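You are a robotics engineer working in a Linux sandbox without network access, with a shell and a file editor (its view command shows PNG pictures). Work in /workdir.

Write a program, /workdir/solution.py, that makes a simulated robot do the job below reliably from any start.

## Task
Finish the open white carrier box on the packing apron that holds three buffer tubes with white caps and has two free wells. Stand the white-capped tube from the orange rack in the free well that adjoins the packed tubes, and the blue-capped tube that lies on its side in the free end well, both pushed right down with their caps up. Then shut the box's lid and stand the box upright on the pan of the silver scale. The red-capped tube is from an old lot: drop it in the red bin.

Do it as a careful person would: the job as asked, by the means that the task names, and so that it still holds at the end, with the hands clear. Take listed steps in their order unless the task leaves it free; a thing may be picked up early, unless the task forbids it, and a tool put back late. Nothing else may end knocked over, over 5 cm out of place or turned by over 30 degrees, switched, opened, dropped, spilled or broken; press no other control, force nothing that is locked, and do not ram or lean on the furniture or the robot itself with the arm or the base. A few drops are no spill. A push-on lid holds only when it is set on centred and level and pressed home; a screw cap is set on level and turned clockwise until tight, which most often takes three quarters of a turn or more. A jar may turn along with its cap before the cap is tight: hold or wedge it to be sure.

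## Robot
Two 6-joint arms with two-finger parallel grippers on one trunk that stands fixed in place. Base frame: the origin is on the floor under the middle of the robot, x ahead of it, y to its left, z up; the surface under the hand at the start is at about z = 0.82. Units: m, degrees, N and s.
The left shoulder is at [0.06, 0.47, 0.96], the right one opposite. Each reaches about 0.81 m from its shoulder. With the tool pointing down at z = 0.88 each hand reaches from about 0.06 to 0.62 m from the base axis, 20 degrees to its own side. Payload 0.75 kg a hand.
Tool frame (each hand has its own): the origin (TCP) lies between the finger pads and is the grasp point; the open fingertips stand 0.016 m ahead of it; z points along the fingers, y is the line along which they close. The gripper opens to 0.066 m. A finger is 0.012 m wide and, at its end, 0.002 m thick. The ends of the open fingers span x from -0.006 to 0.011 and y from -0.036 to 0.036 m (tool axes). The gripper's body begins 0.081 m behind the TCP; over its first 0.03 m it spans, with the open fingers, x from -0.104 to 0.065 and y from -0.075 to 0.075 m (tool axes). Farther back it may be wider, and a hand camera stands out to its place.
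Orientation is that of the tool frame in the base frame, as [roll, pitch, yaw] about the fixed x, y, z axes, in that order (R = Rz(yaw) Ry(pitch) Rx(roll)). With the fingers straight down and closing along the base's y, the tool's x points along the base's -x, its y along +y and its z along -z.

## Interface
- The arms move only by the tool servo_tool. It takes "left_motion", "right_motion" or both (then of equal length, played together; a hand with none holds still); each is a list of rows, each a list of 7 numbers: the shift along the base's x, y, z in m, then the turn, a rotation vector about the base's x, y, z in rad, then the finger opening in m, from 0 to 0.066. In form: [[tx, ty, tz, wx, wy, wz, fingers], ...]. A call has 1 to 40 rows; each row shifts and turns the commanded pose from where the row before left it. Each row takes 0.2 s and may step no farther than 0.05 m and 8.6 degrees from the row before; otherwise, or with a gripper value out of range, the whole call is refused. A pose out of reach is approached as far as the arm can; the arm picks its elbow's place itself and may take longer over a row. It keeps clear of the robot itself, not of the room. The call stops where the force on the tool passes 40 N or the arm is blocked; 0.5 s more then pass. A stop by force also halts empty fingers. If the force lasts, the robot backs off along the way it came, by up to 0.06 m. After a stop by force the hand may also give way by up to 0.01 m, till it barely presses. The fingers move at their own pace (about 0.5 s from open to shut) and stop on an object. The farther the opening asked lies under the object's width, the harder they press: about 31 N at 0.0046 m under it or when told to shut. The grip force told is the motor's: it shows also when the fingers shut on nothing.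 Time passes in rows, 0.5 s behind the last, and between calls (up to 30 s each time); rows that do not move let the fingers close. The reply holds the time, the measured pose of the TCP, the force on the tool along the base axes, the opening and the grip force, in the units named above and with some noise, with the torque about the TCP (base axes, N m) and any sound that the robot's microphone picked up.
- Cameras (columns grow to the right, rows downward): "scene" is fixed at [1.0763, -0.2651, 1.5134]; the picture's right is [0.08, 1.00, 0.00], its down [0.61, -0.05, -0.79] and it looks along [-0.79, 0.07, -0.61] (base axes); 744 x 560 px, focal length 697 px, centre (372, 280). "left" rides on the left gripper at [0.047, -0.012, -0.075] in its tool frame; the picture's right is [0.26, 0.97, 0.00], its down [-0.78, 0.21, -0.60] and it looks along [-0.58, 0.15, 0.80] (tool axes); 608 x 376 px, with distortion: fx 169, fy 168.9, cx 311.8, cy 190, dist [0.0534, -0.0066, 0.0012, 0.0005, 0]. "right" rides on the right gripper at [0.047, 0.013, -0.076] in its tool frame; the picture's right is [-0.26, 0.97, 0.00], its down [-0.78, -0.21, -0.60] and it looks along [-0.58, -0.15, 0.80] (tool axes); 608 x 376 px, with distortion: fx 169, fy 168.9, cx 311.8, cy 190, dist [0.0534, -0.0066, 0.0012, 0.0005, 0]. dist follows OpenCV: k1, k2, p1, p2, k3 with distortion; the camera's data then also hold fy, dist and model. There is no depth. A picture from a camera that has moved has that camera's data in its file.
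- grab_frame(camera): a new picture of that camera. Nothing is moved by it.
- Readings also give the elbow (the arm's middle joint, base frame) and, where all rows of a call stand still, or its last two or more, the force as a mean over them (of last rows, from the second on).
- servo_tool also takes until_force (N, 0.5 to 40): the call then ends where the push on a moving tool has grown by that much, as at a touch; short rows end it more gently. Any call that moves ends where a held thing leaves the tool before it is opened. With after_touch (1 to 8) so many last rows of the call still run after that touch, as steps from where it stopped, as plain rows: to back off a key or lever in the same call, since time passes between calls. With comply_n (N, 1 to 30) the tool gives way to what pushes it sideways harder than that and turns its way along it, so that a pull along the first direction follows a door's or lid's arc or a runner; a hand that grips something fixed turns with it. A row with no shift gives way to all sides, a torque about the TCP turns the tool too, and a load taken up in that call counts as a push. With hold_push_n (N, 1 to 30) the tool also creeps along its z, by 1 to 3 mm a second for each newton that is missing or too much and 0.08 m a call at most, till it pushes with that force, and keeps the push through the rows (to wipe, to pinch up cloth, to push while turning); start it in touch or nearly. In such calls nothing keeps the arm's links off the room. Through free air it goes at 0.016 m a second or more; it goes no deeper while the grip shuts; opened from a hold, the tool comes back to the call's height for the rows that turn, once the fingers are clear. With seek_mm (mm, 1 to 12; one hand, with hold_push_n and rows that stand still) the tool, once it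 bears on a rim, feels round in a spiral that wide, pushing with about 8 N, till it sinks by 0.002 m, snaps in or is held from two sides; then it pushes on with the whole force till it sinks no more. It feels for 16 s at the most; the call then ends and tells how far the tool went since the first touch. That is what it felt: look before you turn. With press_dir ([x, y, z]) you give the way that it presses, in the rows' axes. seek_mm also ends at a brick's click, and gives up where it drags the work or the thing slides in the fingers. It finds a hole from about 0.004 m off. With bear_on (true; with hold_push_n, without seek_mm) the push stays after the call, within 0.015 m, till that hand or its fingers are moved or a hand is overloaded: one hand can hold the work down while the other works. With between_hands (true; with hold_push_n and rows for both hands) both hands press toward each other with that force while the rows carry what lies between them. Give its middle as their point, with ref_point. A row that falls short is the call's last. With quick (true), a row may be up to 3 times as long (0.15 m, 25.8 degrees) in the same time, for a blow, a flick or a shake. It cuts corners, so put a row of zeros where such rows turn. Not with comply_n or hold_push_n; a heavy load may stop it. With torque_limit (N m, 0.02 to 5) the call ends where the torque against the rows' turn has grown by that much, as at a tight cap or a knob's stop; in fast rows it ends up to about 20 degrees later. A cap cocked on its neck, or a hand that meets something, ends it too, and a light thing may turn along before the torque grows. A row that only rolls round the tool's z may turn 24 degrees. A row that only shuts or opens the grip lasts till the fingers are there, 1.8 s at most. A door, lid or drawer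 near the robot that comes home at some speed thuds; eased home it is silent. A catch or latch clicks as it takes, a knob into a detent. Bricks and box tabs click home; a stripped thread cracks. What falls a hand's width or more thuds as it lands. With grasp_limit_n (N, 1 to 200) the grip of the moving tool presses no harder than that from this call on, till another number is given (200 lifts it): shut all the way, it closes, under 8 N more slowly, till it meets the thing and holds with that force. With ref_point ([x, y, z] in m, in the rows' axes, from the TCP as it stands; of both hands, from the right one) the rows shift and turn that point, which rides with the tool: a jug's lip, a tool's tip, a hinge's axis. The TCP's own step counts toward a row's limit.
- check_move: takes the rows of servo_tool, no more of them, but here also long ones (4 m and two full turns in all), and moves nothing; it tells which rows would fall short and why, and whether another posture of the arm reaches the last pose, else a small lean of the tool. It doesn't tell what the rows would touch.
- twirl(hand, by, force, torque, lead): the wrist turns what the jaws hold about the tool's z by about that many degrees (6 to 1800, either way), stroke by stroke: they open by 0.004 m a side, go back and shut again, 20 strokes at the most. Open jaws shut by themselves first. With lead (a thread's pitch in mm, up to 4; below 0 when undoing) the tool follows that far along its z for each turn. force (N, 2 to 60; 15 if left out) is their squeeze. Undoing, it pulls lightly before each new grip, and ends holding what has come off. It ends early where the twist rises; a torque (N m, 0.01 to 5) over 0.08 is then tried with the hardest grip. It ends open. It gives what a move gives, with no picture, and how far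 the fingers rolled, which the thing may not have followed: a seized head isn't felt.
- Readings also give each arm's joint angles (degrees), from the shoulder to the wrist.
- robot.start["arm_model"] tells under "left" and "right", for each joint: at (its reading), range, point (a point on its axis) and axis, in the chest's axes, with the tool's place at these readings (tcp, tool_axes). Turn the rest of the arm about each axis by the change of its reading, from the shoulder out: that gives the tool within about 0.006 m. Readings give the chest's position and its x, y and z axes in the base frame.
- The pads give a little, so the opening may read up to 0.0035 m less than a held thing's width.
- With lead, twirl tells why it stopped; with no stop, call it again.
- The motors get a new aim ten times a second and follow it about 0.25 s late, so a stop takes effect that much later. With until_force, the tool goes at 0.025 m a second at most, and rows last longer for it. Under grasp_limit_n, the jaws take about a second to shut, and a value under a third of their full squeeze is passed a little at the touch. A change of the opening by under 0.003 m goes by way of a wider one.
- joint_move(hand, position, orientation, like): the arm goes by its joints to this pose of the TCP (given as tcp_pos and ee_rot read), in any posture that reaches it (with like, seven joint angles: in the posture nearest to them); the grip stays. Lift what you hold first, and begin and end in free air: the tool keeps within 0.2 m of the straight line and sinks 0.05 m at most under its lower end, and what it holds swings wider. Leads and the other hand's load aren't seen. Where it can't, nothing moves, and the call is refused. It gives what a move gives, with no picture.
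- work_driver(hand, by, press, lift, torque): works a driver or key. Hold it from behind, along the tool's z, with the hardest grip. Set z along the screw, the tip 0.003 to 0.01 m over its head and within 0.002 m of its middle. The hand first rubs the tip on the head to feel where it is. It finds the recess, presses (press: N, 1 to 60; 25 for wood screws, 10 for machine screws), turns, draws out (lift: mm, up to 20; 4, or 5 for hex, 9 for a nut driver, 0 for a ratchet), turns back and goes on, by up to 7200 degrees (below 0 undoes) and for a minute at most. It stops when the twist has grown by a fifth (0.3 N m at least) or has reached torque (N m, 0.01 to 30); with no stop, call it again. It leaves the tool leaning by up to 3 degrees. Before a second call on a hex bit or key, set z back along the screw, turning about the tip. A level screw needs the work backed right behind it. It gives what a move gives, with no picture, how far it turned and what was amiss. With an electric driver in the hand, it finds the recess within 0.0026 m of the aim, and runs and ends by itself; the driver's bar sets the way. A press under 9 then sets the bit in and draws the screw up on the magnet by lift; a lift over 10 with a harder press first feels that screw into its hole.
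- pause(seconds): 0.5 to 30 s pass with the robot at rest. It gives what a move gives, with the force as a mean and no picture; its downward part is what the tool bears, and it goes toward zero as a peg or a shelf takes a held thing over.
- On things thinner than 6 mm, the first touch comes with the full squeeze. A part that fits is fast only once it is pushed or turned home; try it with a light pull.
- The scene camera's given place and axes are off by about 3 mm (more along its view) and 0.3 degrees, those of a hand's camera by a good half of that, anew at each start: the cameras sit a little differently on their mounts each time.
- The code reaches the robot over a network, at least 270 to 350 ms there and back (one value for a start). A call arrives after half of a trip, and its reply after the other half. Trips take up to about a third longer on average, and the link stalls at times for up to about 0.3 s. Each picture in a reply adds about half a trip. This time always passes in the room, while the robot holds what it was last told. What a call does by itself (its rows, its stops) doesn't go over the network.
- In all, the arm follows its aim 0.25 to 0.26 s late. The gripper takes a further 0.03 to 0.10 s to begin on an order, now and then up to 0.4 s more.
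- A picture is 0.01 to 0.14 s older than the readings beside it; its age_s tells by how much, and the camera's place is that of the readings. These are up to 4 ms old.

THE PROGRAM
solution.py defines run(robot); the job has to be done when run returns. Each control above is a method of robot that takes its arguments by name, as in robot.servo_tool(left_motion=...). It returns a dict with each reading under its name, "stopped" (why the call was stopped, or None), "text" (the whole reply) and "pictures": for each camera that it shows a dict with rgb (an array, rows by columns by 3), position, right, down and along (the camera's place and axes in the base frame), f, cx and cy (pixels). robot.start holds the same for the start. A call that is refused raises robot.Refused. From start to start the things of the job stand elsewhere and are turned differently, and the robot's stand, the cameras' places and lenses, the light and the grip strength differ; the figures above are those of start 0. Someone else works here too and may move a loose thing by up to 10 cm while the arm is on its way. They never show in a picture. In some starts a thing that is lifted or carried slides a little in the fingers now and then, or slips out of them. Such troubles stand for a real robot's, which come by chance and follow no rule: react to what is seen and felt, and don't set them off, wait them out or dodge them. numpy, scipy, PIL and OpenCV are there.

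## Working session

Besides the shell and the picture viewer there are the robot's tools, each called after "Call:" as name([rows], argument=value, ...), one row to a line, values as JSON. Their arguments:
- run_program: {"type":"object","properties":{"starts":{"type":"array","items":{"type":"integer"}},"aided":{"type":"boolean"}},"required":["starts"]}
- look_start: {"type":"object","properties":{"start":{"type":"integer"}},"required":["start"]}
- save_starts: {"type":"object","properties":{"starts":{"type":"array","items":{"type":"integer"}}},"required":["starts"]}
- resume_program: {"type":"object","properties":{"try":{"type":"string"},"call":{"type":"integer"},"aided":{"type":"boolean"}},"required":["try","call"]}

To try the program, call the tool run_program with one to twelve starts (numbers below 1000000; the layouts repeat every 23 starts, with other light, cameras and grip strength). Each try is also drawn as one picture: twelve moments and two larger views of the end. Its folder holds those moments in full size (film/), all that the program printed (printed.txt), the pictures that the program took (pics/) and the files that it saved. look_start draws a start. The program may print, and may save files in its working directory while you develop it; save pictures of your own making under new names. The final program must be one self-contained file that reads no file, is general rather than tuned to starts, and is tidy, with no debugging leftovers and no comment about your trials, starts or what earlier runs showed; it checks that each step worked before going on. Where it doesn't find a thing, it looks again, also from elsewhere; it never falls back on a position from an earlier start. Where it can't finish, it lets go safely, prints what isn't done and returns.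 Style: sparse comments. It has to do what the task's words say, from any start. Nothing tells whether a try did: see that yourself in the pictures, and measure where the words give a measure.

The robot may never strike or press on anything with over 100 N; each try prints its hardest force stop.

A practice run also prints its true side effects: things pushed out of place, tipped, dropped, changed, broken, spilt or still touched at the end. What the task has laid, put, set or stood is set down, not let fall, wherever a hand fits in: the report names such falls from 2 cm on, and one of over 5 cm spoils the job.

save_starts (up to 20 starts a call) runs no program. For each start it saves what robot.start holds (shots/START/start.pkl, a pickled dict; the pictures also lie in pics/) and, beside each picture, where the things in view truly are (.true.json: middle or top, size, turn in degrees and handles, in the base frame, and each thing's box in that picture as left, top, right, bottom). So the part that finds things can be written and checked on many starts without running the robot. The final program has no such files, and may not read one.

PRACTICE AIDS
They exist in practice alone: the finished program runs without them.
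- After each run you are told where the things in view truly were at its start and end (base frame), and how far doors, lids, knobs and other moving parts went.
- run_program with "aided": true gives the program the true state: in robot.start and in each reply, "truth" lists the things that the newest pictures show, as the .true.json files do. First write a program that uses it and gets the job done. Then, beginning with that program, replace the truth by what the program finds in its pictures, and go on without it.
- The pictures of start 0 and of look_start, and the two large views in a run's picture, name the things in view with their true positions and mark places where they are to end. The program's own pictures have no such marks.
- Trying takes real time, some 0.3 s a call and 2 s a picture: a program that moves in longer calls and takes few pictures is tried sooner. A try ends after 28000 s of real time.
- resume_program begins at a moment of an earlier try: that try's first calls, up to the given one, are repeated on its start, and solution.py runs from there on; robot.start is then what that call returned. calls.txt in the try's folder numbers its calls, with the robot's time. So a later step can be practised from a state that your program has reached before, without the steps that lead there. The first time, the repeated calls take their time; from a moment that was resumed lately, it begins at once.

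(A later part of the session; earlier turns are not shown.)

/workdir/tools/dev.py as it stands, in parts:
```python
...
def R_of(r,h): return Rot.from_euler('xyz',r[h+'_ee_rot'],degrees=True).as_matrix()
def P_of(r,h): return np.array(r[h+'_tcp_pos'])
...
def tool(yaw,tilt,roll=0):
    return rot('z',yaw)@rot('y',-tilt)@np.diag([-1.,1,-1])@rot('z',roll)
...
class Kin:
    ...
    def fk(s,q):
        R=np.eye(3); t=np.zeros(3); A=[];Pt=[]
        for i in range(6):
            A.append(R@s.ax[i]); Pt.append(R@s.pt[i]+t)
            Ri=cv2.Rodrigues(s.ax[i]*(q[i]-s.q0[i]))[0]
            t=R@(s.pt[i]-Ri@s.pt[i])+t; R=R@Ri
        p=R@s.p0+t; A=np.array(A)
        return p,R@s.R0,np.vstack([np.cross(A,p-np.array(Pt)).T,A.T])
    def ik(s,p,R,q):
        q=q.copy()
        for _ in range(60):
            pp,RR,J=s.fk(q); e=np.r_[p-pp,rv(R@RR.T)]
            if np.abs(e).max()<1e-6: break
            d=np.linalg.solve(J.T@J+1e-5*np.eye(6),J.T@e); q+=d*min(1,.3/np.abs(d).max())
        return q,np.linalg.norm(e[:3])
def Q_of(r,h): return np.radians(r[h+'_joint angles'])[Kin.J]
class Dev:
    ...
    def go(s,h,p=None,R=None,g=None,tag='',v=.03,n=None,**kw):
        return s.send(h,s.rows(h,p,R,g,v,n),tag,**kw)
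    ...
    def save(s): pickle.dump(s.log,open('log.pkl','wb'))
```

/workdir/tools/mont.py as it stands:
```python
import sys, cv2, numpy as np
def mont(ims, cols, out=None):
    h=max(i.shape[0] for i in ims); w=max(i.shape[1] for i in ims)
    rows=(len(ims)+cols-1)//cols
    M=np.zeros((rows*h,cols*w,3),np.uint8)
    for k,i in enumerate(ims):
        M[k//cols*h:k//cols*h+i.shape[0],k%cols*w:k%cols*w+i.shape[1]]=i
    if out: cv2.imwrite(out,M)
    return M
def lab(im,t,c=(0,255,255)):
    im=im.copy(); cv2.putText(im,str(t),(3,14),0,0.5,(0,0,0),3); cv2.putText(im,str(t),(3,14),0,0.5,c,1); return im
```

```bash
cd /workdir; head -12 runs/004_start0/printed.txt; cat > tools/dead.py <<'E'
import sys; sys.path.insert(0,'/workdir/tools')
from dev import *
L=pickle.load(open(sys.argv[1]+'/log.pkl','rb'))
K={h:Kin(L[0][1],h) for h in('left','right')}
prev=None
for tag,r,c in L:
    if c is None: continue
    h,p,R=c; q=Q_of(r,h); k=K[h]
    pp,RR,J=k.fk(q)
    qm,_=k.ik(P_of(r,h),R_of(r,h),q); qc,e=k.ik(p,R,q)
    print(tag,h[0],'fk',((pp-P_of(r,h))*1e3).round(1),'qm',np.degrees(qm).round(2),'cmd-qm',np.degrees(qc-qm).round(2),((P_of(r,h)-p)*1e3).round(1))
E
python3 tools/dead.py runs/004_start0 | cut -c1-170 | awk 'NR<12 || NR%2==0'; python3 -c "
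import sys,json; sys.path.insert(0,'tools')
from mont import *
import glob
f=sorted(glob.glob('runs/004_start0/pics/*.png'))[3:]
print(f)
g=lambda x:(255*(x/255.)**.7).astype(np.uint8)
mont([g(cv2.resize(cv2.imread(x)[30:330,130:480],None,fx=1.5,fy=1.5,interpolation=cv2.INTER_CUBIC)) for x in f],4,'v/a.png')
"
```

```text
 left [0.4076 0.0724 0.9222] err [-2.4  2.4  7.2] [-0.5 -0.3 -0.2] F [2.3, -3.2, 5.3] g 0.0659 0.1 
 left [0.4279 0.0627 0.9319] err [-2.1  2.7  1.9] [-0.7 -0.7  0.3] F [-15.7, 15.0, -2.6] g 0.0659 0.0 
 left [0.3884 0.0823 0.8895] err [ -1.6   2.3 -10.5] [ 1.   1.2 -0.1] F [10.2, -16.7, -2.8] g 0.0659 0.1 
 left [0.3466 0.1339 0.9354] err [-3.4  3.9  5.4] [-0.   1.7  0.2] F [-11.5, 14.4, -3.6] g 0.0659 0.1 
 left [0.3475 0.1047 0.9544] err [-2.5  4.7  4.4] [-0.3 -0.2 -0.1] F [-12.0, 15.8, -5.1] g 0.0659 0.1 
 right [ 0.3458 -0.0038  0.991 ] err [-4.2 -3.8  1. ] [-0.4  0.8  0.6] F [-10.9, -9.0, -0.9] g 0.0659 0.1 
 left [0.3474 0.1039 0.9546] err [-2.6  3.9  4.6] [-0.3  0.  -0. ] F [-11.1, 14.9, -4.0] g 0.0 22.5 
 left [0.3478 0.1031 0.9546] err [-2.2  3.1  4.6] [0.2 2.  0.5] F [-13.3, 16.4, -5.1] g 0.0 22.9 
 left [0.3016 0.2493 1.0518] err [ 1.6 -0.7  1.8] [-0.2  0.5 -0.5] F [10.5, -10.8, 4.2] g 0.0659 0.0 
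 right [0.3968 0.0536 0.9376] err [-3.2 -6.4 -2.4] [0.2 1.2 0.5] F [-8.5, -14.6, 0.2] g 0.0301 0.0 
step right [0.3983 0.0549 0.9376] err [-3.7 -5.1 -2.4] [0.2 0.9 0.5] F [-10.9, -14.2, -1.1] g 0.0301 0.1 
step right [0.3992 0.0558 0.9375] err [-4.8 -4.2 -2.5] [0.2 0.9 0.6] F [-12.6, -14.0, -0.4] g 0.0301 0.1 
 l fk [0.1 0.1 0.2] qm [48.8  37.26 60.54  0.14 81.65 48.53] cmd-qm [ 0.02  1.58 -1.42 -0.11  0.42  0.23] [-2.4  2.4  7.2]
 l fk [ 0.3  0.3 -0.2] qm [ 44.13  59.1   18.88  11.26 111.53  47.55] cmd-qm [ 0.06 -3.54  7.97 -0.51 -3.35 -1.07] [-2.1  2.7  1.9]
 l fk [-0.3 -0.2 -0.2] qm [ 59.27  26.6   90.56 -32.01  52.54  76.4 ] cmd-qm [ 0.19 -0.98 -0.16 -0.79 -0.01  0.69] [ -1.6   2.3 -10.5]
 l fk [ 0.3  0.5 -0.3] qm [ 48.97  19.97  86.78   1.3   74.39 -41.24] cmd-qm [ 0.57  0.55  0.21 -1.34 -1.87  0.75] [-3.4  3.9  5.4]
 l fk [-0.3 -0.  -0.2] qm [51.78 22.51 79.06  0.07 78.1  51.62] cmd-qm [ 0.13  1.47 -1.48 -0.03  0.37  0.23] [-2.5  4.7  4.4]
 r fk [ 0.2  0.3 -0.4] qm [ 46.37  17.12  96.95  62.92  40.19 -85.23] cmd-qm [ 0.21  0.62 -0.51  0.6  -1.24 -0.7 ] [-4.2 -3.8  1. ]
 l fk [-0.1  0.1 -0.4] qm [51.79 22.7  78.72  0.23 78.37 51.69] cmd-qm [ 0.12  1.28 -1.14 -0.19  0.1   0.16] [-2.6  3.9  4.6]
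 l fk [-0.  -0.  -0.2] qm [ 51.28  24.01  76.65   1.44  80.77 -38.52] cmd-qm [ 0.64 -0.03  0.92 -1.47 -2.29  0.39] [-2.2  3.1  4.6]
 l fk [0.2 0.  0.3] qm [42.12 -5.88 98.34  0.51 87.81 41.55] cmd-qm [ 0.39 -0.45  0.83 -0.48 -0.62  0.91] [ 1.6 -0.7  1.8]
 r fk [-0.3  0.2  0.2] qm [ 55.97  30.4   80.85   9.66  24.62 -11.3 ] cmd-qm [ 0.58  0.99 -2.02 -3.87  0.36  3.56] [-3.2 -6.4 -2.4]
step r fk [-0.   0.2  0.5] qm [ 55.97  30.73  80.34   9.26  24.68 -11.06] cmd-qm [ 0.38  0.88 -1.88 -3.18  0.48  2.93] [-3.7 -5.1 -2.4]
step r fk [ 0.2 -0.1 -0.2] qm [ 55.92  30.97  79.93   9.37  24.86 -11.33] cmd-qm [ 0.23  0.85 -1.84 -3.01  0.48  2.81] [-4.8 -4.2 -2.5]
step r fk [ 0.2  0.1 -0.3] qm [ 55.49  31.42  79.11  10.09  25.31 -12.33] cmd-qm [ 0.28  0.83 -1.77 -3.18  0.38  3.06] [-4.6 -4.1 -2.3]
step r fk [ 0.3 -0.   0.3] qm [ 55.33  31.81  78.53  10.07  25.61 -12.34] cmd-qm [ 0.44  0.44 -1.19 -3.17  0.09  3.07] [-2.3 -3.7 -3. ]
step r fk [ 0.3 -0.3  0.1] qm [ 55.55  31.83  78.69   9.54  25.58 -11.64] cmd-qm [ 0.61 -0.   -0.6  -3.18 -0.25  3.13] [ 0.  -3.4 -4.4]
step r fk [-0.3  0.5  0.6] qm [ 55.86  31.84  79.28   9.14  25.33 -11.02] cmd-qm [ 0.69 -0.44 -0.46 -3.36 -0.34  3.28] [ 0.6 -3.6 -8.4]
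step r fk [-0.3  0.2  0.3] qm [ 56.27  31.81  80.14   8.58  24.84 -10.26] cmd-qm [ 0.67 -0.83 -0.59 -3.38 -0.2   3.32] [  0.2  -3.9 -13.3]
step r fk [-0.2 -0.1  0.1] qm [56.68 31.82 80.61  7.94 24.6  -9.41] cmd-qm [ 0.65 -1.25 -0.36 -3.37 -0.29  3.3 ] [  0.4  -3.4 -16.4]
step r fk [ 0.6 -0.2 -0.6] qm [56.97 31.7  81.3   7.53 24.3  -8.85] cmd-qm [ 0.37 -1.12 -1.05 -2.96  0.01  2.74] [ -2.9  -4.1 -19.4]
step r fk [-0.4  0.1 -0.1] qm [56.66 31.71 80.97  8.3  24.38 -9.98] cmd-qm [ 0.28 -0.73 -1.43 -3.11  0.26  3.04] [ -4.3  -4.1 -17.2]
step r fk [ 0.3  0.1 -0.1] qm [ 56.34  31.66  80.55   8.72  24.59 -10.42] cmd-qm [ 0.21 -0.26 -1.73 -2.93  0.39  2.68] [ -5.1  -4.4 -14. ]
step r fk [-0.1 -0.  -0.3] qm [ 56.29  31.67  79.15   8.66  25.08 -10.41] cmd-qm [ 0.52  0.37 -1.44 -3.39  0.35  3.34] [-2.  -4.5 -5.1]
step r fk [ 0.  -0.1  0.3] qm [56.51 32.01 78.06  7.83 25.57 -9.33] cmd-qm [ 0.55  0.67 -1.48 -3.07  0.32  2.9 ] [-1.4 -5.  -2.2]
step r fk [ 0.3 -0.1  0.2] qm [56.65 32.4  77.42  7.5  25.9  -8.9 ] cmd-qm [ 0.4   0.29 -0.84 -2.73 -0.01  2.48] [-1.5 -2.9 -2.6]
step r fk [-0.1 -0.1  0.3] qm [56.52 32.43 78.41  8.24 25.54 -9.93] cmd-qm [ 0.28 -0.39 -0.69 -2.98 -0.11  2.86] [-2.9 -1.9 -9.2]
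step r fk [ 0.  -0.1 -0.2] qm [ 56.3   32.38  79.53   8.99  25.12 -10.75] cmd-qm [ 0.25 -0.99 -0.7  -3.2  -0.13  3.01] [ -3.7  -1.9 -15.7]
step r fk [ 0.5 -0.3 -0.4] qm [ 56.07  32.35  80.52   9.24  24.78 -11.12] cmd-qm [ 0.21 -1.58 -0.6  -2.91 -0.23  2.68] [ -3.8  -2.1 -21.6]
step r fk [-0.1  0.7  0.2] qm [ 55.75  31.73  81.76  10.1   24.33 -12.26] cmd-qm [ 0.28 -1.59 -0.77 -3.21 -0.2   3.1 ] [ -3.9  -2.8 -22.6]
step r fk [ 0.3 -0.2 -0.2] qm [ 55.53  31.48  82.23  10.45  24.14 -12.61] cmd-qm [ 0.49 -1.33 -1.24 -3.56 -0.01  3.45] [ -3.1  -5.1 -22.7]
step r fk [ 0.2 -0.3 -0.7] qm [ 55.61  31.44  81.41   9.88  24.25 -11.98] cmd-qm [ 0.68 -0.67 -1.5  -3.55  0.3   3.55] [ -1.2  -6.2 -16.8]
step r fk [ 0.3 -0.2  0.1] qm [ 55.94  31.43  80.46   9.07  24.64 -10.88] cmd-qm [ 0.61 -0.03 -1.63 -3.28  0.34  3.14] [ -1.6  -6.1 -10.9]
step r fk [-0.2  0.1  0. ] qm [ 55.99  31.41  80.08   8.71  25.32 -10.48] cmd-qm [ 0.55 -0.29 -1.59 -3.06  0.27  2.88] [ -2.   -5.9 -13.6]
step r fk [-0.4  0.2 -0. ] qm [ 56.05  31.4   79.59   8.59  25.92 -10.37] cmd-qm [ 0.5  -0.55 -1.45 -3.06  0.29  2.91] [ -2.2  -5.  -15.4]
step r fk [-0.4  0.2 -0.3] qm [ 56.03  31.4   79.35   8.65  26.28 -10.48] cmd-qm [ 0.51 -0.54 -1.2  -3.11 -0.07  3.02] [ -2.2  -4.8 -14.4]
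step r fk [0.  0.4 0.3] qm [ 56.08  31.39  79.33   8.58  25.89 -10.32] cmd-qm [ 0.47 -0.27 -0.84 -2.92 -0.3   2.72] [-1.8 -3.8 -9.3]
step r fk [-0.   0.2 -0.2] qm [ 56.08  31.36  79.53   8.84  25.23 -10.59] cmd-qm [ 0.47  0.04 -0.71 -3.06 -0.24  2.85] [-1.4 -3.1 -4.8]
step r fk [0.1 0.4 0.1] qm [ 56.07  31.34  80.02   9.15  24.47 -10.91] cmd-qm [ 0.48  0.34 -0.88 -3.23 -0.09  3.02] [-1.5 -3.3 -2.3]
step r fk [-0.5  0.2  0.2] qm [ 56.08  31.45  80.14   9.24  24.05 -11.08] cmd-qm [ 0.47  0.53 -0.68 -3.18 -0.26  3.03] [-1.2 -2.9  0.7]
step r fk [-0.5  0.2 -0.6] qm [ 56.05  31.46  80.47   9.57  23.73 -11.49] cmd-qm [ 0.49  0.51 -1.01 -3.51  0.05  3.45] [-1.6 -3.4 -1. ]
step r fk [-0.4  0.4 -0.4] qm [ 56.04  31.47  80.45   9.35  24.23 -11.29] cmd-qm [ 0.51  0.22 -1.3  -3.43  0.15  3.4 ] [-2.1 -4.5 -6.2]
step r fk [-0.2  0.5  0.1] qm [ 56.06  31.45  80.38   9.17  24.71 -11.02] cmd-qm [ 0.48 -0.05 -1.55 -3.38  0.28  3.28] [ -2.8  -5.1 -10.7]
['runs/004_start0/pics/002_left.png', 'runs/004_start0/pics/004_left.png', 'runs/004_start0/pics/007_left.png', 'runs/004_start0/pics/009_left.png', 'runs/004_start0/pics/013_right.png', 'runs/004_start0/pics/016_right.png', 'runs/004_start0/pics/018_right.png', 'runs/004_start0/pics/022_right.png']
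```

View /workdir/v/a.png

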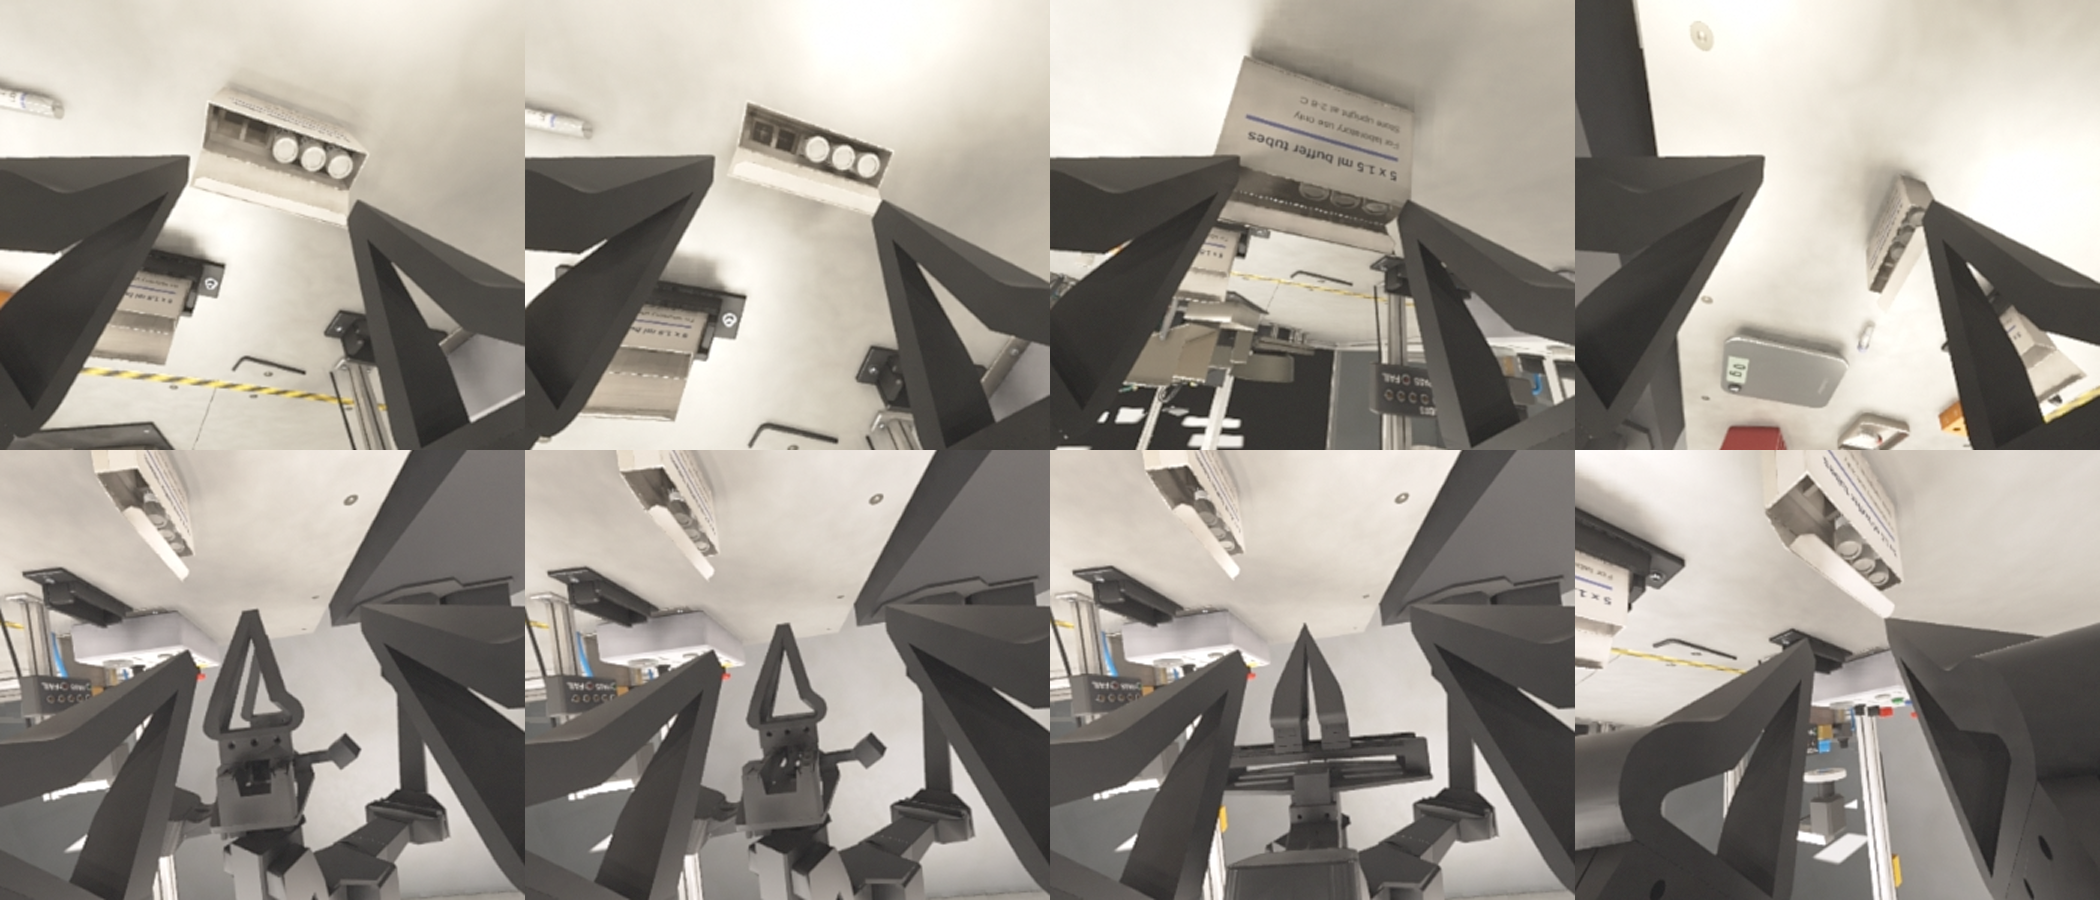

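```bash
cd /workdir; cat > tools/dead2.py <<'E'
import sys; sys.path.insert(0,'/workdir/tools')
from dev import *
L=pickle.load(open(sys.argv[1]+'/log.pkl','rb'))
K={h:Kin(L[0][1],h) for h in('left','right')}
D=[];T=[]
for tag,r,c in L:
    if c is None or tag!='step': continue
    h,p,R=c; q=Q_of(r,h); k=K[h]
    pp,RR,J=k.fk(q)
    qm,_=k.ik(P_of(r,h),R_of(r,h),q); qc,e=k.ik(p,R,q)
    D.append(np.degrees(qc-q)); T.append(J.T@np.r_[r[h+'_ft_force'],r[h+'_wrist_torque']])
D=np.array(D);T=np.array(T)
for j in range(6):
    a=np.polyfit(D[:,j],T[:,j],1); print(j,a,'res',np.std(np.polyval(a,D[:,j])-T[:,j]).round(3),'T range',T[:,j].min().round(2),T[:,j].max().round(2),'D',D[:,j].min().round(2),D[:,j].max().round(2))
E
python3 tools/dead2.py runs/004_start0; python3 -c "
import sys,json; sys.path.insert(0,'tools')
from mont import *
g=lambda x:(255*(x/255.)**.7).astype(np.uint8)
def c(f,x,y): return g(cv2.resize(cv2.imread('runs/004_start0/pics/'+f)[y:y+110,x:x+140],None,fx=6,fy=6,interpolation=cv2.INTER_LANCZOS4))
mont([c('002_left.png',250,75),c('004_left.png',260,80),c('022_right.png',230,35),c('002_left.png',60,40)],2,'v/a.png')
"
```

```text
0 [-3.8899  1.7222] res 0.393 T range -1.66 1.82 D 0.22 0.74
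1 [-1.1002  0.1907] res 1.68 T range -3.15 3.97 D -1.66 0.91
2 [-7.5836 -7.8737] res 1.204 T range -4.2 5.17 D -1.84 -0.3
3 [-0.0625 -0.2188] res 0.072 T range -0.13 0.14 D -3.54 -2.9
4 [ 5.9037 -0.0523] res 0.679 T range -2.31 2.62 D -0.38 0.46
5 [ 0.125  -0.3845] res 0.045 T range -0.09 0.1 D 2.68 3.44
```

View /workdir/v/a.png

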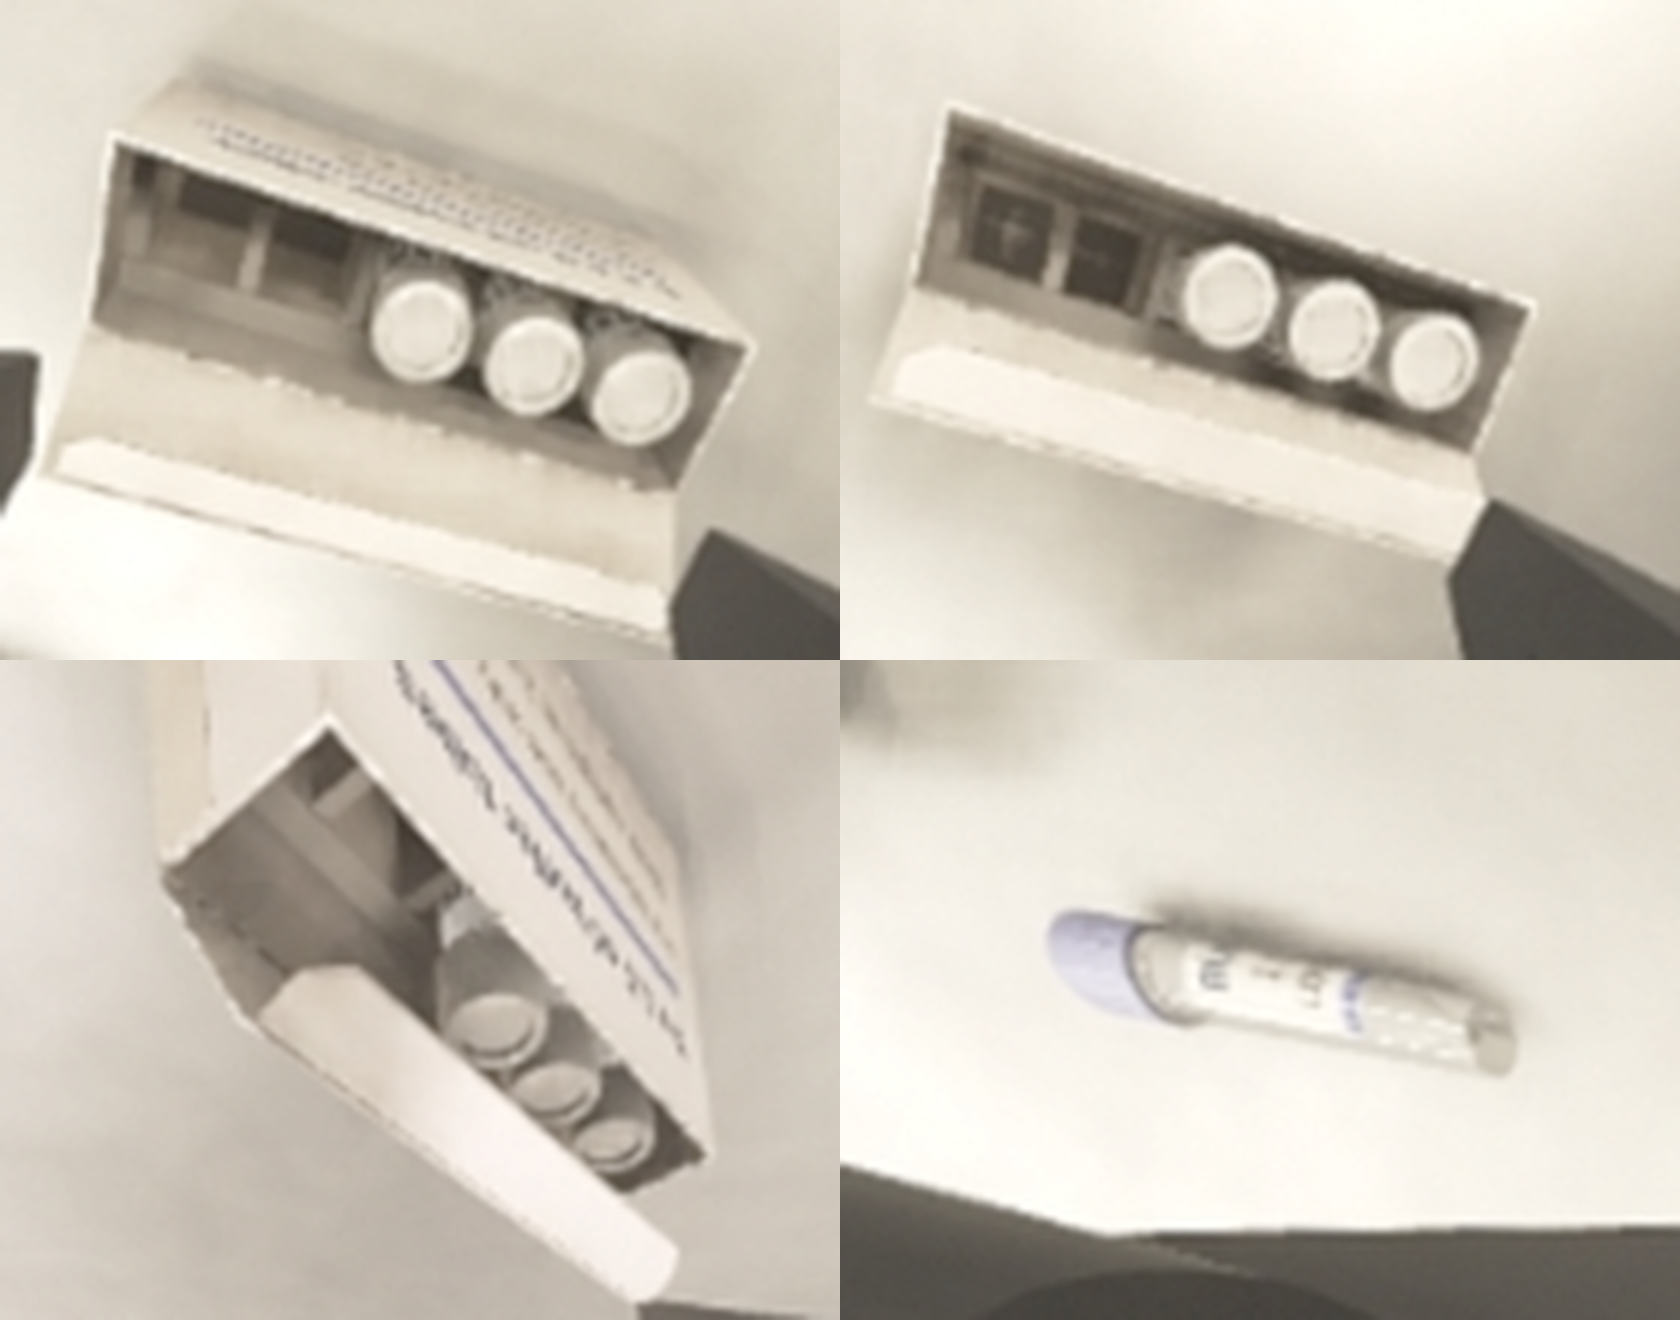

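```bash
cd /workdir; cat > solution.py <<'E'
import sys,time; sys.path.insert(0,'/workdir/tools')
from dev import *
def run(robot):
    d=Dev(robot); h='right'; k=Kin(robot.start,h)
    d.go('left',[.3,.3,1.05],tool(0,0),.066)
    d.go(h,[.4,.03,.99],tool(60,45),.03)
    q,_=k.ik(*d.cmd[h][:2],Q_of(d.r,h))
    t=time.time()
    seq=[1]*5+[-1]*10+[1]*10+[0]*3+[-1]*5
    st=np.radians([.25,.5,-.4,.4,.4,.4])
    for s in seq:
        q=q+st*s; p,R,_=k.fk(q); d.go(h,p,R,tag='step',n=2,quiet=True)
    print(time.time()-t)
    d.save()
E
cat > tools/dead3.py <<'E'
import sys; sys.path.insert(0,'/workdir/tools')
from dev import *
L=pickle.load(open(sys.argv[1]+'/log.pkl','rb'))
K={h:Kin(L[0][1],h) for h in('left','right')}
q0=None
for tag,r,c in L:
    if c is None or tag!='step': continue
    h,p,R=c; q=Q_of(r,h); k=K[h]
    pp,RR,J=k.fk(q); qc,e=k.ik(p,R,q)
    if q0 is None: q0=q
    print(np.degrees(q-q0).round(1),np.degrees(qc-q).round(2),(J.T@np.r_[r[h+'_ft_force'],r[h+'_wrist_torque']]).round(1))
E
```

```text
(no output)
```

Call:
run_program(starts=[0], aided=true)

```text
start 0: the program ran to its end; ended at 46 s after 35 calls; force stops 0; side effects: none; picture: runs/005_start0/film.png
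truly, at the start (base frame, m): packed small tube middle [0.636, -0.112, 0.846], turned -90.0 degrees; fourth well of the carrier box in dial pocket 3 top [0.4, 0.065, 0.822], turned -90.0 degrees; loose small tube middle [0.433, -0.073, 0.826], turned 0.0 degrees; last well of the carrier box in dial pocket 3 top [0.4, 0.05, 0.822], turned -90.0 degrees; box lid middle [0.417, 0.08, 0.883], turned to 120.0 degrees (shut 0.0, open 115.0); carrier box middle [0.4, 0.08, 0.845], turned -90.0 degrees; check scale pan top [0.368, -0.18, 0.838], turned -90.0 degrees; red-capped old-lot tube middle [0.53, -0.331, 0.83], turned -101.0 degrees; reject bin middle [0.351, -0.458, 0.855], turned 18.0 degrees; packed small tube middle [0.4, 0.08, 0.845], turned -16.0 degrees; packed small tube middle [0.4, 0.095, 0.845], turned -53.0 degrees; packed small tube middle [0.4, 0.11, 0.845], turned -90.0 degrees; check scale tare button middle [0.292, -0.225, 0.839], slid to -0.0 (shut 0.0, open 0.002); check scale middle [0.35, -0.18, 0.829], turned -90.0 degrees; box lid middle [0.567, 0.0, 0.889], turned to 120.0 degrees (shut 0.0, open 115.0); carrier box middle [0.55, 0.0, 0.851], turned -90.0 degrees
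truly, at the end (base frame, m): packed small tube middle [0.636, -0.112, 0.846], turned -90.0 degrees; fourth well of the carrier box in dial pocket 3 top [0.4, 0.065, 0.822], turned -90.0 degrees; loose small tube middle [0.433, -0.073, 0.826], turned 0.0 degrees; last well of the carrier box in dial pocket 3 top [0.4, 0.05, 0.822], turned -90.0 degrees; box lid middle [0.417, 0.08, 0.883], turned to 120.0 degrees (shut 0.0, open 115.0); carrier box middle [0.4, 0.08, 0.845], turned -90.0 degrees; check scale pan top [0.368, -0.18, 0.838], turned -90.0 degrees; red-capped old-lot tube middle [0.53, -0.331, 0.83], turned -101.0 degrees; reject bin middle [0.351, -0.458, 0.855], turned 18.0 degrees; packed small tube middle [0.4, 0.08, 0.845], turned -16.0 degrees; packed small tube middle [0.4, 0.095, 0.845], turned -53.0 degrees; packed small tube middle [0.4, 0.11, 0.845], turned -90.0 degrees; box lid middle [0.567, 0.0, 0.889], turned to 120.0 degrees (shut 0.0, open 115.0); carrier box middle [0.55, 0.0, 0.851], turned -90.0 degrees; check scale middle [0.35, -0.18, 0.829], turned -90.0 degrees; check scale tare button middle [0.292, -0.225, 0.839], slid to -0.0 (shut 0.0, open 0.002)
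truly, parts that move: box lid turns from 0 (shut) to 115 (open) degrees: 120 at the start, 120 to 120 on the way, 120 at the end; check scale tare button slides from 0 (shut) to 2 (open) mm: -0 at the start, -0 to -0 on the way, -0 at the end; box lid turns from 0 (shut) to 115 (open) degrees: 120 at the start, 120 to 120 on the way, 120 at the end; box lid turns from 0 (shut) to 115 (open) degrees: 120 at the start, 120 to 120 on the way, 120 at the end; index button slides from 0 (shut) to 4 (open) mm: -0 at the start, -0 to -0 on the way, -0 at the end; reset button slides from 0 (shut) to 4 (open) mm: -0 at the start, -0 to -0 on the way, -0 at the end
 left [0.3024 0.2985 1.0546] err [ 2.4 -1.5  4.6] [-0.   0.8  0.1] F [11.0, -8.4, 6.5] g 0.0659 0.1 
 right [0.3968 0.027  0.9871] err [-3.2 -3.  -2.9] [-0.5  1.1  0.5] F [-9.4, -12.6, -1.1] g 0.0297 0.1 
47.70293951034546
```

```bash
cd /workdir; python3 tools/dead3.py $(ls -d runs/* | tail -1)
```

```text
[0. 0. 0. 0. 0. 0.] [ 0.55  0.4  -0.79 -2.12 -0.2   2.41] [ 0.3  0.2  3.5 -0.2  1.9 -0.1]
[ 0.2  0.4 -0.1  0.8  0.3  0.2] [ 0.6   0.5  -1.09 -2.52 -0.1   2.61] [-0.1  0.8  4.2 -0.3  2.2 -0.1]
[ 0.5  1.  -0.3  1.   0.3  0.6] [ 0.55  0.4  -1.29 -2.32  0.3   2.61] [ 0.2  0.4  4.5 -0.3  2.5 -0.1]
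[ 0.8  1.4 -0.7  1.5  0.9  1. ] [ 0.5   0.5  -1.29 -2.42  0.1   2.61] [-0.6  0.6  4.5 -0.4  2.4 -0. ]
[ 0.9  1.8 -1.   2.3  1.1  1.2] [ 0.65  0.6  -1.39 -2.82  0.3   2.81] [ 0.3  0.6  4.1 -0.2  2.2 -0.1]
[ 0.9  1.8 -1.1  1.6  1.1  1.3] [ 0.4   0.1  -0.89 -2.52 -0.1   2.31] [-0.1 -0.2  0.4  0.1  0.4  0.1]
[ 0.9  1.9 -0.8  0.9  0.7  1.1] [ 0.15 -0.5  -0.79 -2.22 -0.1   2.11] [ 0.2 -0.9 -3.2  0.2 -1.5  0.1]
[ 0.6  1.8 -0.7  0.7  0.7  0.6] [ 0.2  -0.9  -0.49 -2.42 -0.5   2.21] [-0.2  0.3 -2.8  0.1 -1.7  0. ]
[ 0.5  1.8 -0.2  0.   0.1  0.6] [ 0.05 -1.4  -0.59 -2.12 -0.3   1.81] [-0.1  0.5 -3.9  0.2 -2.3  0.1]
[ 0.1  1.6  0.1  0.  -0.2 -0.2] [ 0.2  -1.7  -0.49 -2.52 -0.4   2.21] [-0.2  0.9 -4.   0.1 -2.5  0. ]
[-0.1  1.1  0.4 -0.6 -0.5 -0.6] [ 0.15 -1.7  -0.39 -2.32 -0.5   2.21] [ 0.2  1.2 -4.1  0.2 -2.5  0.1]
[-0.4  0.6  0.7 -1.2 -0.8 -0.6] [ 0.2  -1.7  -0.29 -2.12 -0.6   1.81] [-0.7  1.  -4.   0.1 -2.4  0. ]
[-0.5  0.1  1.1 -2.  -1.3 -0.8] [ 0.05 -1.7  -0.29 -1.72 -0.5   1.61] [-0.2  1.6 -3.7  0.2 -2.3  0.1]
[-0.8 -0.2  1.2 -1.9 -1.3 -1.6] [ 0.1  -1.9   0.01 -2.22 -0.9   2.01] [ 0.8  0.9 -4.2  0.2 -2.5 -0.1]
[-1.1 -0.8  1.6 -2.2 -1.8 -2.3] [ 0.15 -1.8   0.01 -2.32 -0.8   2.31] [ 0.1  0.6 -4.2  0.3 -2.3  0.1]
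[-1.1 -0.9  1.8 -1.8 -2.  -2.4] [ 0.4  -1.2  -0.59 -2.32 -0.2   2.81] [-0.7  1.3 -1.1 -0.1 -0.7 -0. ]
[-0.9 -0.9  1.8 -2.  -1.8 -1.2] [ 0.45 -0.7  -0.99 -1.72 -0.    2.01] [ 0.2  2.7  3.9 -0.2  1.6 -0.1]
[-0.6 -0.9  1.5 -1.7 -1.6 -0.6] [ 0.4  -0.2  -1.09 -1.62  0.2   1.81] [-0.3  1.2  3.6 -0.2  1.7 -0.1]
[-0.4 -0.9  1.2 -1.1 -1.3 -0.2] [ 0.45  0.3  -1.19 -1.82  0.3   1.81] [-0.7  0.8  4.4 -0.2  2.3  0. ]
[-0.2 -0.6  0.8 -0.3 -0.8 -0.3] [ 0.5   0.5  -1.19 -2.22  0.2   2.31] [ 0.3  1.1  5.3 -0.1  2.7  0. ]
[-0.1  0.   0.3  0.3 -0.5 -0.2] [ 0.65  0.4  -1.09 -2.42  0.3   2.61] [ 0.   0.6  4.7 -0.3  2.5 -0.1]
[ 0.3  0.5 -0.3  0.2  0.5  0.8] [ 0.5   0.4  -0.89 -1.92 -0.3   2.01] [ 0.2  1.2  4.9 -0.3  2.6 -0.1]
[ 0.6  1.  -0.7  0.3  0.7  1.3] [ 0.45  0.4  -0.89 -1.62 -0.1   1.91] [-0.   0.6  4.6 -0.3  2.5 -0.1]
[ 0.8  1.4 -1.   0.9  1.   1.5] [ 0.5   0.5  -0.99 -1.82 -0.    2.11] [-0.1  0.7  4.1 -0.3  2.2 -0.1]
[ 1.   2.  -1.2  1.7  1.1  1.7] [ 0.55  0.4  -1.19 -2.22  0.3   2.31] [ 0.2  1.1  5.  -0.3  2.7 -0.1]
[ 1.1  2.  -1.2  1.7  1.1  1.7] [ 0.45  0.4  -1.19 -2.22  0.3   2.31] [ 0.4  0.7  4.2 -0.2  2.3 -0. ]
[ 1.1  2.1 -1.3  1.7  1.1  1.7] [ 0.45  0.3  -1.09 -2.22  0.3   2.31] [-0.4  0.9  3.9 -0.3  2.  -0. ]
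[ 1.1  2.1 -1.3  1.7  1.1  1.7] [ 0.45  0.3  -1.09 -2.22  0.3   2.31] [ 0.1  0.8  3.6 -0.2  1.9 -0. ]
[ 1.1  2.1 -1.4  1.3  1.2  1.8] [ 0.2  -0.2  -0.59 -2.22 -0.2   1.81] [0.2 0.5 1.4 0.1 0.7 0.1]
[ 0.8  2.1 -1.1  1.   0.8  1.1] [ 0.25 -0.7  -0.49 -2.32 -0.2   2.11] [ 0.2 -0.7 -3.2  0.1 -1.6 -0. ]
[ 0.6  2.1 -0.7  1.   0.5  0.2] [ 0.2  -1.2  -0.49 -2.72 -0.3   2.61] [ 0.4 -0.3 -3.9  0.2 -2.1 -0.1]
[ 0.4  2.  -0.4  0.1  0.2  0.3] [ 0.15 -1.6  -0.39 -2.22 -0.4   2.11] [ 0.6  0.3 -4.4  0.2 -2.5 -0. ]
[-0.1  1.6 -0.1 -0.2 -0.1 -0.1] [ 0.4  -1.7  -0.29 -2.32 -0.5   2.11] [-0.6  0.6 -4.4  0.1 -2.6  0.1]
```

```bash
cd /workdir; mkdir -p parts; cat > parts/a_geom.py <<'E'
"""Packs two tubes into a carrier box, shuts it, stands it on the scale and bins the old tube."""
import cv2
import numpy as np
from scipy.spatial.transform import Rotation

MM = 0.001
X, Y, Z = np.eye(3)


class Failed(Exception):
    """A step could not be done."""


# ---------------------------------------------------------------- geometry

def unit(v):
    v = np.asarray(v, float)
    return v / np.maximum(np.linalg.norm(v, axis=-1, keepdims=True), 1e-12)


def norm(v):
    return float(np.linalg.norm(v))


def turn(w):
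    return cv2.Rodrigues(np.asarray(w, float))[0]


def about(axis, degrees):
    return turn(unit(axis) * np.radians(degrees))


def rotvec(R):
    return Rotation.from_matrix(R).as_rotvec()


def angle(a, b):
    return float(np.degrees(np.arccos(np.clip(unit(a) @ unit(b), -1, 1))))


def heading(v):
    return float(np.degrees(np.arctan2(v[1], v[0])))


def wrap(degrees):
    return (degrees + 180) % 360 - 180


def aligning(a, b):
    """The shortest rotation that takes direction a to direction b."""
    return about(np.cross(a, b), angle(a, b))


class Pose:
    def __init__(self, p=(0, 0, 0), R=None):
        self.p = np.array(p, float)
        self.R = np.eye(3) if R is None else np.array(R, float)

    def __matmul__(self, other):
        if isinstance(other, Pose):
            return Pose(self.R @ other.p + self.p, self.R @ other.R)
        return np.asarray(other, float) @ self.R.T + self.p

    @property
    def inv(self):
        return Pose(-self.R.T @ self.p, self.R.T)

    @property
    def yaw(self):
        return heading(self.R[:, 0])

    def shifted(self, d):
        return Pose(self.p + d, self.R)

    def nudged(self, d):
        """Shifted by d[:3] and turned by d[3:], both in its own axes."""
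        return self @ Pose(d[:3], turn(d[3:]))

    def minus(self, other):
        d = other.inv @ self
        return np.r_[d.p, rotvec(d.R)]

    def toward(self, other, share):
        return self.nudged(other.minus(self) * share)


def flat(x, y, z, yaw):
    return Pose((x, y, z), about(Z, yaw))


def tool_axes(head, lean, roll=0.0):
    """Fingers leaning from straight down toward a heading; at roll 0 the camera is beneath them."""
    return about(Z, head) @ about(Y, -lean) @ np.diag([-1.0, 1.0, -1.0]) @ about(Z, roll)
E
cat > parts/c_arm.py <<'E'


# ---------------------------------------------------------------- arms

JOINTS = [0, 1, 3, 4, 5, 6]
OPEN = 0.066


class Chain:
    """Forward and inverse kinematics of one arm."""

    def __init__(self, start, side):
        model, chest = start["arm_model"][side], np.array(start["chest position"])
        self.at = np.radians(model["at"])[JOINTS]
        self.low, self.high = np.radians(model["range"])[JOINTS].T
        self.points = np.array(model["point"])[JOINTS] + chest
        self.axes = unit(np.array(model["axis"])[JOINTS])
        self.tool = Pose(model["tcp"] + chest, Rotation.from_matrix(np.array(model["tool_axes"]).T).as_matrix())
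        self.shoulder = self.points[1]

    def links(self, q):
        R, t, axes, points = np.eye(3), np.zeros(3), [], []
        for axis, point, change in zip(self.axes, self.points, q - self.at):
            axes.append(R @ axis)
            points.append(R @ point + t)
            step = turn(axis * change)
            R, t = R @ step, t + R @ (point - step @ point)
        return Pose(t, R) @ self.tool, np.array(axes), np.array(points)

    def forward(self, q):
        return self.links(q)[0]

    def inverse(self, goal, q, steps=40):
        """Joint angles near q for a pose, or None."""
        for _ in range(steps):
            now, axes, points = self.links(q)
            miss = np.r_[goal.p - now.p, 0.3 * rotvec(goal.R @ now.R.T)]
            if norm(miss) < 2e-6:
                return q
            J = np.vstack([np.cross(axes, now.p - points).T, 0.3 * axes.T])
            d = np.linalg.solve(J.T @ J + (1e-7 + 0.02 * miss @ miss) * np.eye(6), J.T @ miss)
            q = q + d * min(1.0, 0.5 / np.abs(d).max())
        return q if norm(miss) < 2e-4 else None


class Play:
    """Learns how far each joint's command must lead for the joint to move either way."""

    def __init__(self):
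        self.state = np.radians([[0, 0.2], [0, 0.9], [0, 0.45], [0, 0.25], [0, 0.35], [0, 0.25]])
        self.cov = np.array([np.diag([0.5, 0.5 * np.degrees(w)]) ** 2 for w in self.state[:, 1]])

    def lead(self, way):
        return self.state[:, 0] + self.state[:, 1] * way

    def loosen(self, degrees):
        self.cov[:, 0, 0] += degrees ** 2

    def learn(self, lag, way):
        for j in range(6):
            centre, half = self.state[j]
            sign = way[j] or (np.sign(lag[j] - centre) if abs(lag[j] - centre) > half else 0)
            if sign:
                h = np.array([1.0, sign])
                gain = self.cov[j] @ h / (h @ self.cov[j] @ h + 0.1 ** 2)
                self.state[j] += gain * (lag[j] - h @ self.state[j])
                self.state[j, 1] = max(self.state[j, 1], 0.0)
                self.cov[j] -= np.outer(gain, h @ self.cov[j])


class Arm:
    def __init__(self, rig, side):
        self.rig, self.side = rig, side
        self.chain = Chain(rig.state, side)
        self.play = Play()
        self.command = self.read
        self.aim = self.q
        self.opening = OPEN

    def value(self, name):
        return self.rig.state[f"{self.side}_{name}"]

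    @property
    def read(self):
        return Pose(self.value("tcp_pos"), Rotation.from_euler("xyz", self.value("ee_rot"), degrees=True).as_matrix())

    @property
    def q(self):
        coarse = np.radians(self.value("joint angles"))[JOINTS]
        now, axes, points = self.chain.links(coarse)
        J = np.cross(axes, now.p - points).T
        return coarse + J.T @ np.linalg.solve(J @ J.T + 1e-3 * np.eye(3), self.read.p - now.p)

    @property
    def width(self):
        return self.value("grip_width")

    def send(self, poses, opening=None, **options):
        if opening is not None:
            self.opening = float(np.clip(opening, 0.0, OPEN))
        rows = []
        for pose in poses:
            d, w = pose.p - self.command.p, rotvec(pose.R @ self.command.R.T)
            n = int(max(norm(d) / 0.049, np.degrees(norm(w)) / 8.4)) + 1
            rows += [[*map(float, np.r_[d, w] / n), self.opening]] * n
            self.command = pose
        for i in range(0, len(rows), 40):
            self.rig.state = self.rig.robot.servo_tool(**{f"{self.side}_motion": rows[i:i + 40]}, **options)
            if self.rig.state["stopped"]:
                self.command, self.aim = self.read, self.q
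                self.play.loosen(1.0)
                return False
        return True

    def follow(self, path, opening=None, free=True, **options):
        """Runs through joint angles, each command leading by the joint's play."""
        start = before = self.q
        aims, way = [], np.zeros(6)
        for q in path:
            moving = np.abs(q - before) > np.radians(0.02)
            way = np.where(moving, np.sign(q - before), way)
            resting = np.clip(self.aim, q + self.play.lead(-0.8), q + self.play.lead(0.8))
            if not aims:
                aims.append(np.where(moving, before + self.play.lead(0.8 * way), resting))
            self.aim = np.where(way != 0, q + self.play.lead(way), resting)
            aims.append(self.aim)
            before = np.where(moving, q, before)
        done = self.send([self.chain.forward(q) for q in aims], opening, **options)
        if done and free:
            went = self.q - start
            self.play.loosen(0.04 + 0.02 * np.degrees(np.abs(went).max()))
            sure = (np.abs(went) > np.radians(0.08)) & ((np.sign(went) == way) | (np.abs(went) > 0.05))
            self.play.learn(self.aim - self.q, np.where(sure, way, 0))
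        return done

    def line(self, goal, step=0.02):
        """Joint angles along the straight way to a pose as it would be read."""
        begin, q, path = self.read, self.q, []
        d = goal.minus(begin)
        n = int(max(norm(d[:3]) / step, np.degrees(norm(d[3:])) / 6)) + 1
        for i in range(1, n + 1):
            q = self.chain.inverse(begin.toward(goal, i / n), q)
            if q is None:
                raise Failed(f"the {self.side} arm does not reach")
            path.append(q)
        return path

    def sweep(self, goal, begin=None):
        """Joint angles along the straight way in joint space."""
        begin = self.q if begin is None else begin
        poses = [self.chain.forward(begin + (goal - begin) * s) for s in np.linspace(0, 1, 9)]
        steps = np.array([b.minus(a) for a, b in zip(poses, poses[1:])])
        n = int(8 * max(np.linalg.norm(steps[:, :3], axis=1).max() / 0.035,
                        np.degrees(np.linalg.norm(steps[:, 3:], axis=1).max()) / 7.5,
                        np.degrees(np.abs(goal - begin).max()) / 80)) + 1
        return [begin + (goal - begin) * i / n for i in range(1, n + 1)]
E
cat > tools/rec.py <<'E'
import pickle, numpy as np
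np.set_printoptions(suppress=True,linewidth=170,precision=4)
class Rec:
    def __init__(s,robot):
        s._r=robot; s.start=robot.start; s.Refused=robot.Refused; s.truth=robot.start.get('truth')
        s.f=open('log.pkl','wb'); s.put(('start',{},robot.start)); s.n=0
    def put(s,x): pickle.dump(x,s.f); s.f.flush()
    def __getattr__(s,n):
        def f(**kw):
            r=getattr(s._r,n)(**kw); s.put((n,kw,r)); s.n+=1
            if r.get('truth'): s.truth=r['truth']
            return r
        return f
def load(run):
    f=open(run+'/log.pkl','rb'); out=[]
    while True:
        try: out.append(pickle.load(f))
        except EOFError: return out
E
cat > exp1.py <<'E'


import sys; sys.path.insert(0,'/workdir/tools')
from rec import Rec
class Rig:
    def __init__(s,robot): s.robot=robot; s.state=robot.start
def run(robot):
    robot=Rec(robot); rig=Rig(robot); L,R=Arm(rig,'left'),Arm(rig,'right')
    T=robot.start['truth']; T=T['things'] if isinstance(T,dict) else T
    by=[t for t in T if t['name']=='carrier box' and t['centre'][0]<.45][0]['centre'][1]
    def go(a,p,head,lean,roll=0,g=None,pic=True,line=False,seed=None):
        goal=Pose(p,tool_axes(head,lean,roll))
        q=a.chain.inverse(goal,a.q if seed is None else np.radians(seed),200)
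        if q is None: print('no ik',p); return
        a.follow(a.line(goal,.01) if line else a.sweep(q),g)
        print(a.side[0],np.degrees(q).round(0),'err',((a.read.p-goal.p)*1e3).round(1),np.degrees(goal.minus(a.read)[3:]).round(1),'c',np.degrees(a.play.state[:,0]).round(1),'w',np.degrees(a.play.state[:,1]).round(2),rig.state['stopped'] or '')
        if pic: robot.grab_frame(camera=a.side)
    go(L,[.38,by,.98],0,0); go(L,[.40,by,.93],-20,10); go(L,[.39,by-.015,.93],0,45,line=True); go(L,[.39,by-.015,.93],0,60,line=True)
    go(L,[.39,by+.08,.96],-30,30,pic=False); go(L,[.39,by+.08,.93],-80,40)
    go(L,[.37,by+.09,.93],-50,60,180,seed=[45,20,90,0,20,-150])
    go(L,[.35,by+.2,1.05],-45,20,0,pic=False,seed=[45,20,90,0,20,0])
    go(R,[.39,by-.03,.99],45,45,g=.03); 
    for z in (.94,.93,.925,.92): go(R,[.395,by-.02,z],35,45,line=True,pic=z in(.94,.92))
    for d in ([.001,0,0],[0,.001,0],[-.002,0,0],[0,0,0],[0,0,.003],[0,0,0],[.002,-.002,-.002]): go(R,np.array([.395,by-.02,.92])+d,35,45,line=True,pic=False)
    go(R,[.395,by-.02,.93],30,60,line=True)
    go(R,[.42,by-.1,1.0],40,35,pic=False,g=.066)
    go(R,[.60,by-.21,.92],35,45,g=.04); go(R,[.52,by-.41,.98],0,10,pic=False);  go(R,[.53,by-.41,.89],0,10,line=True); go(R,[.50,by-.3,1.0],0,10,pic=False)
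    go(R,[.433,by-.2,1.0],90,25,180,seed=[45,20,90,0,60,130]); go(R,[.433,by-.185,.87],90,25,180,line=True)
E
cat parts/a_geom.py parts/c_arm.py exp1.py > solution.py
```

```text
(no output)
```

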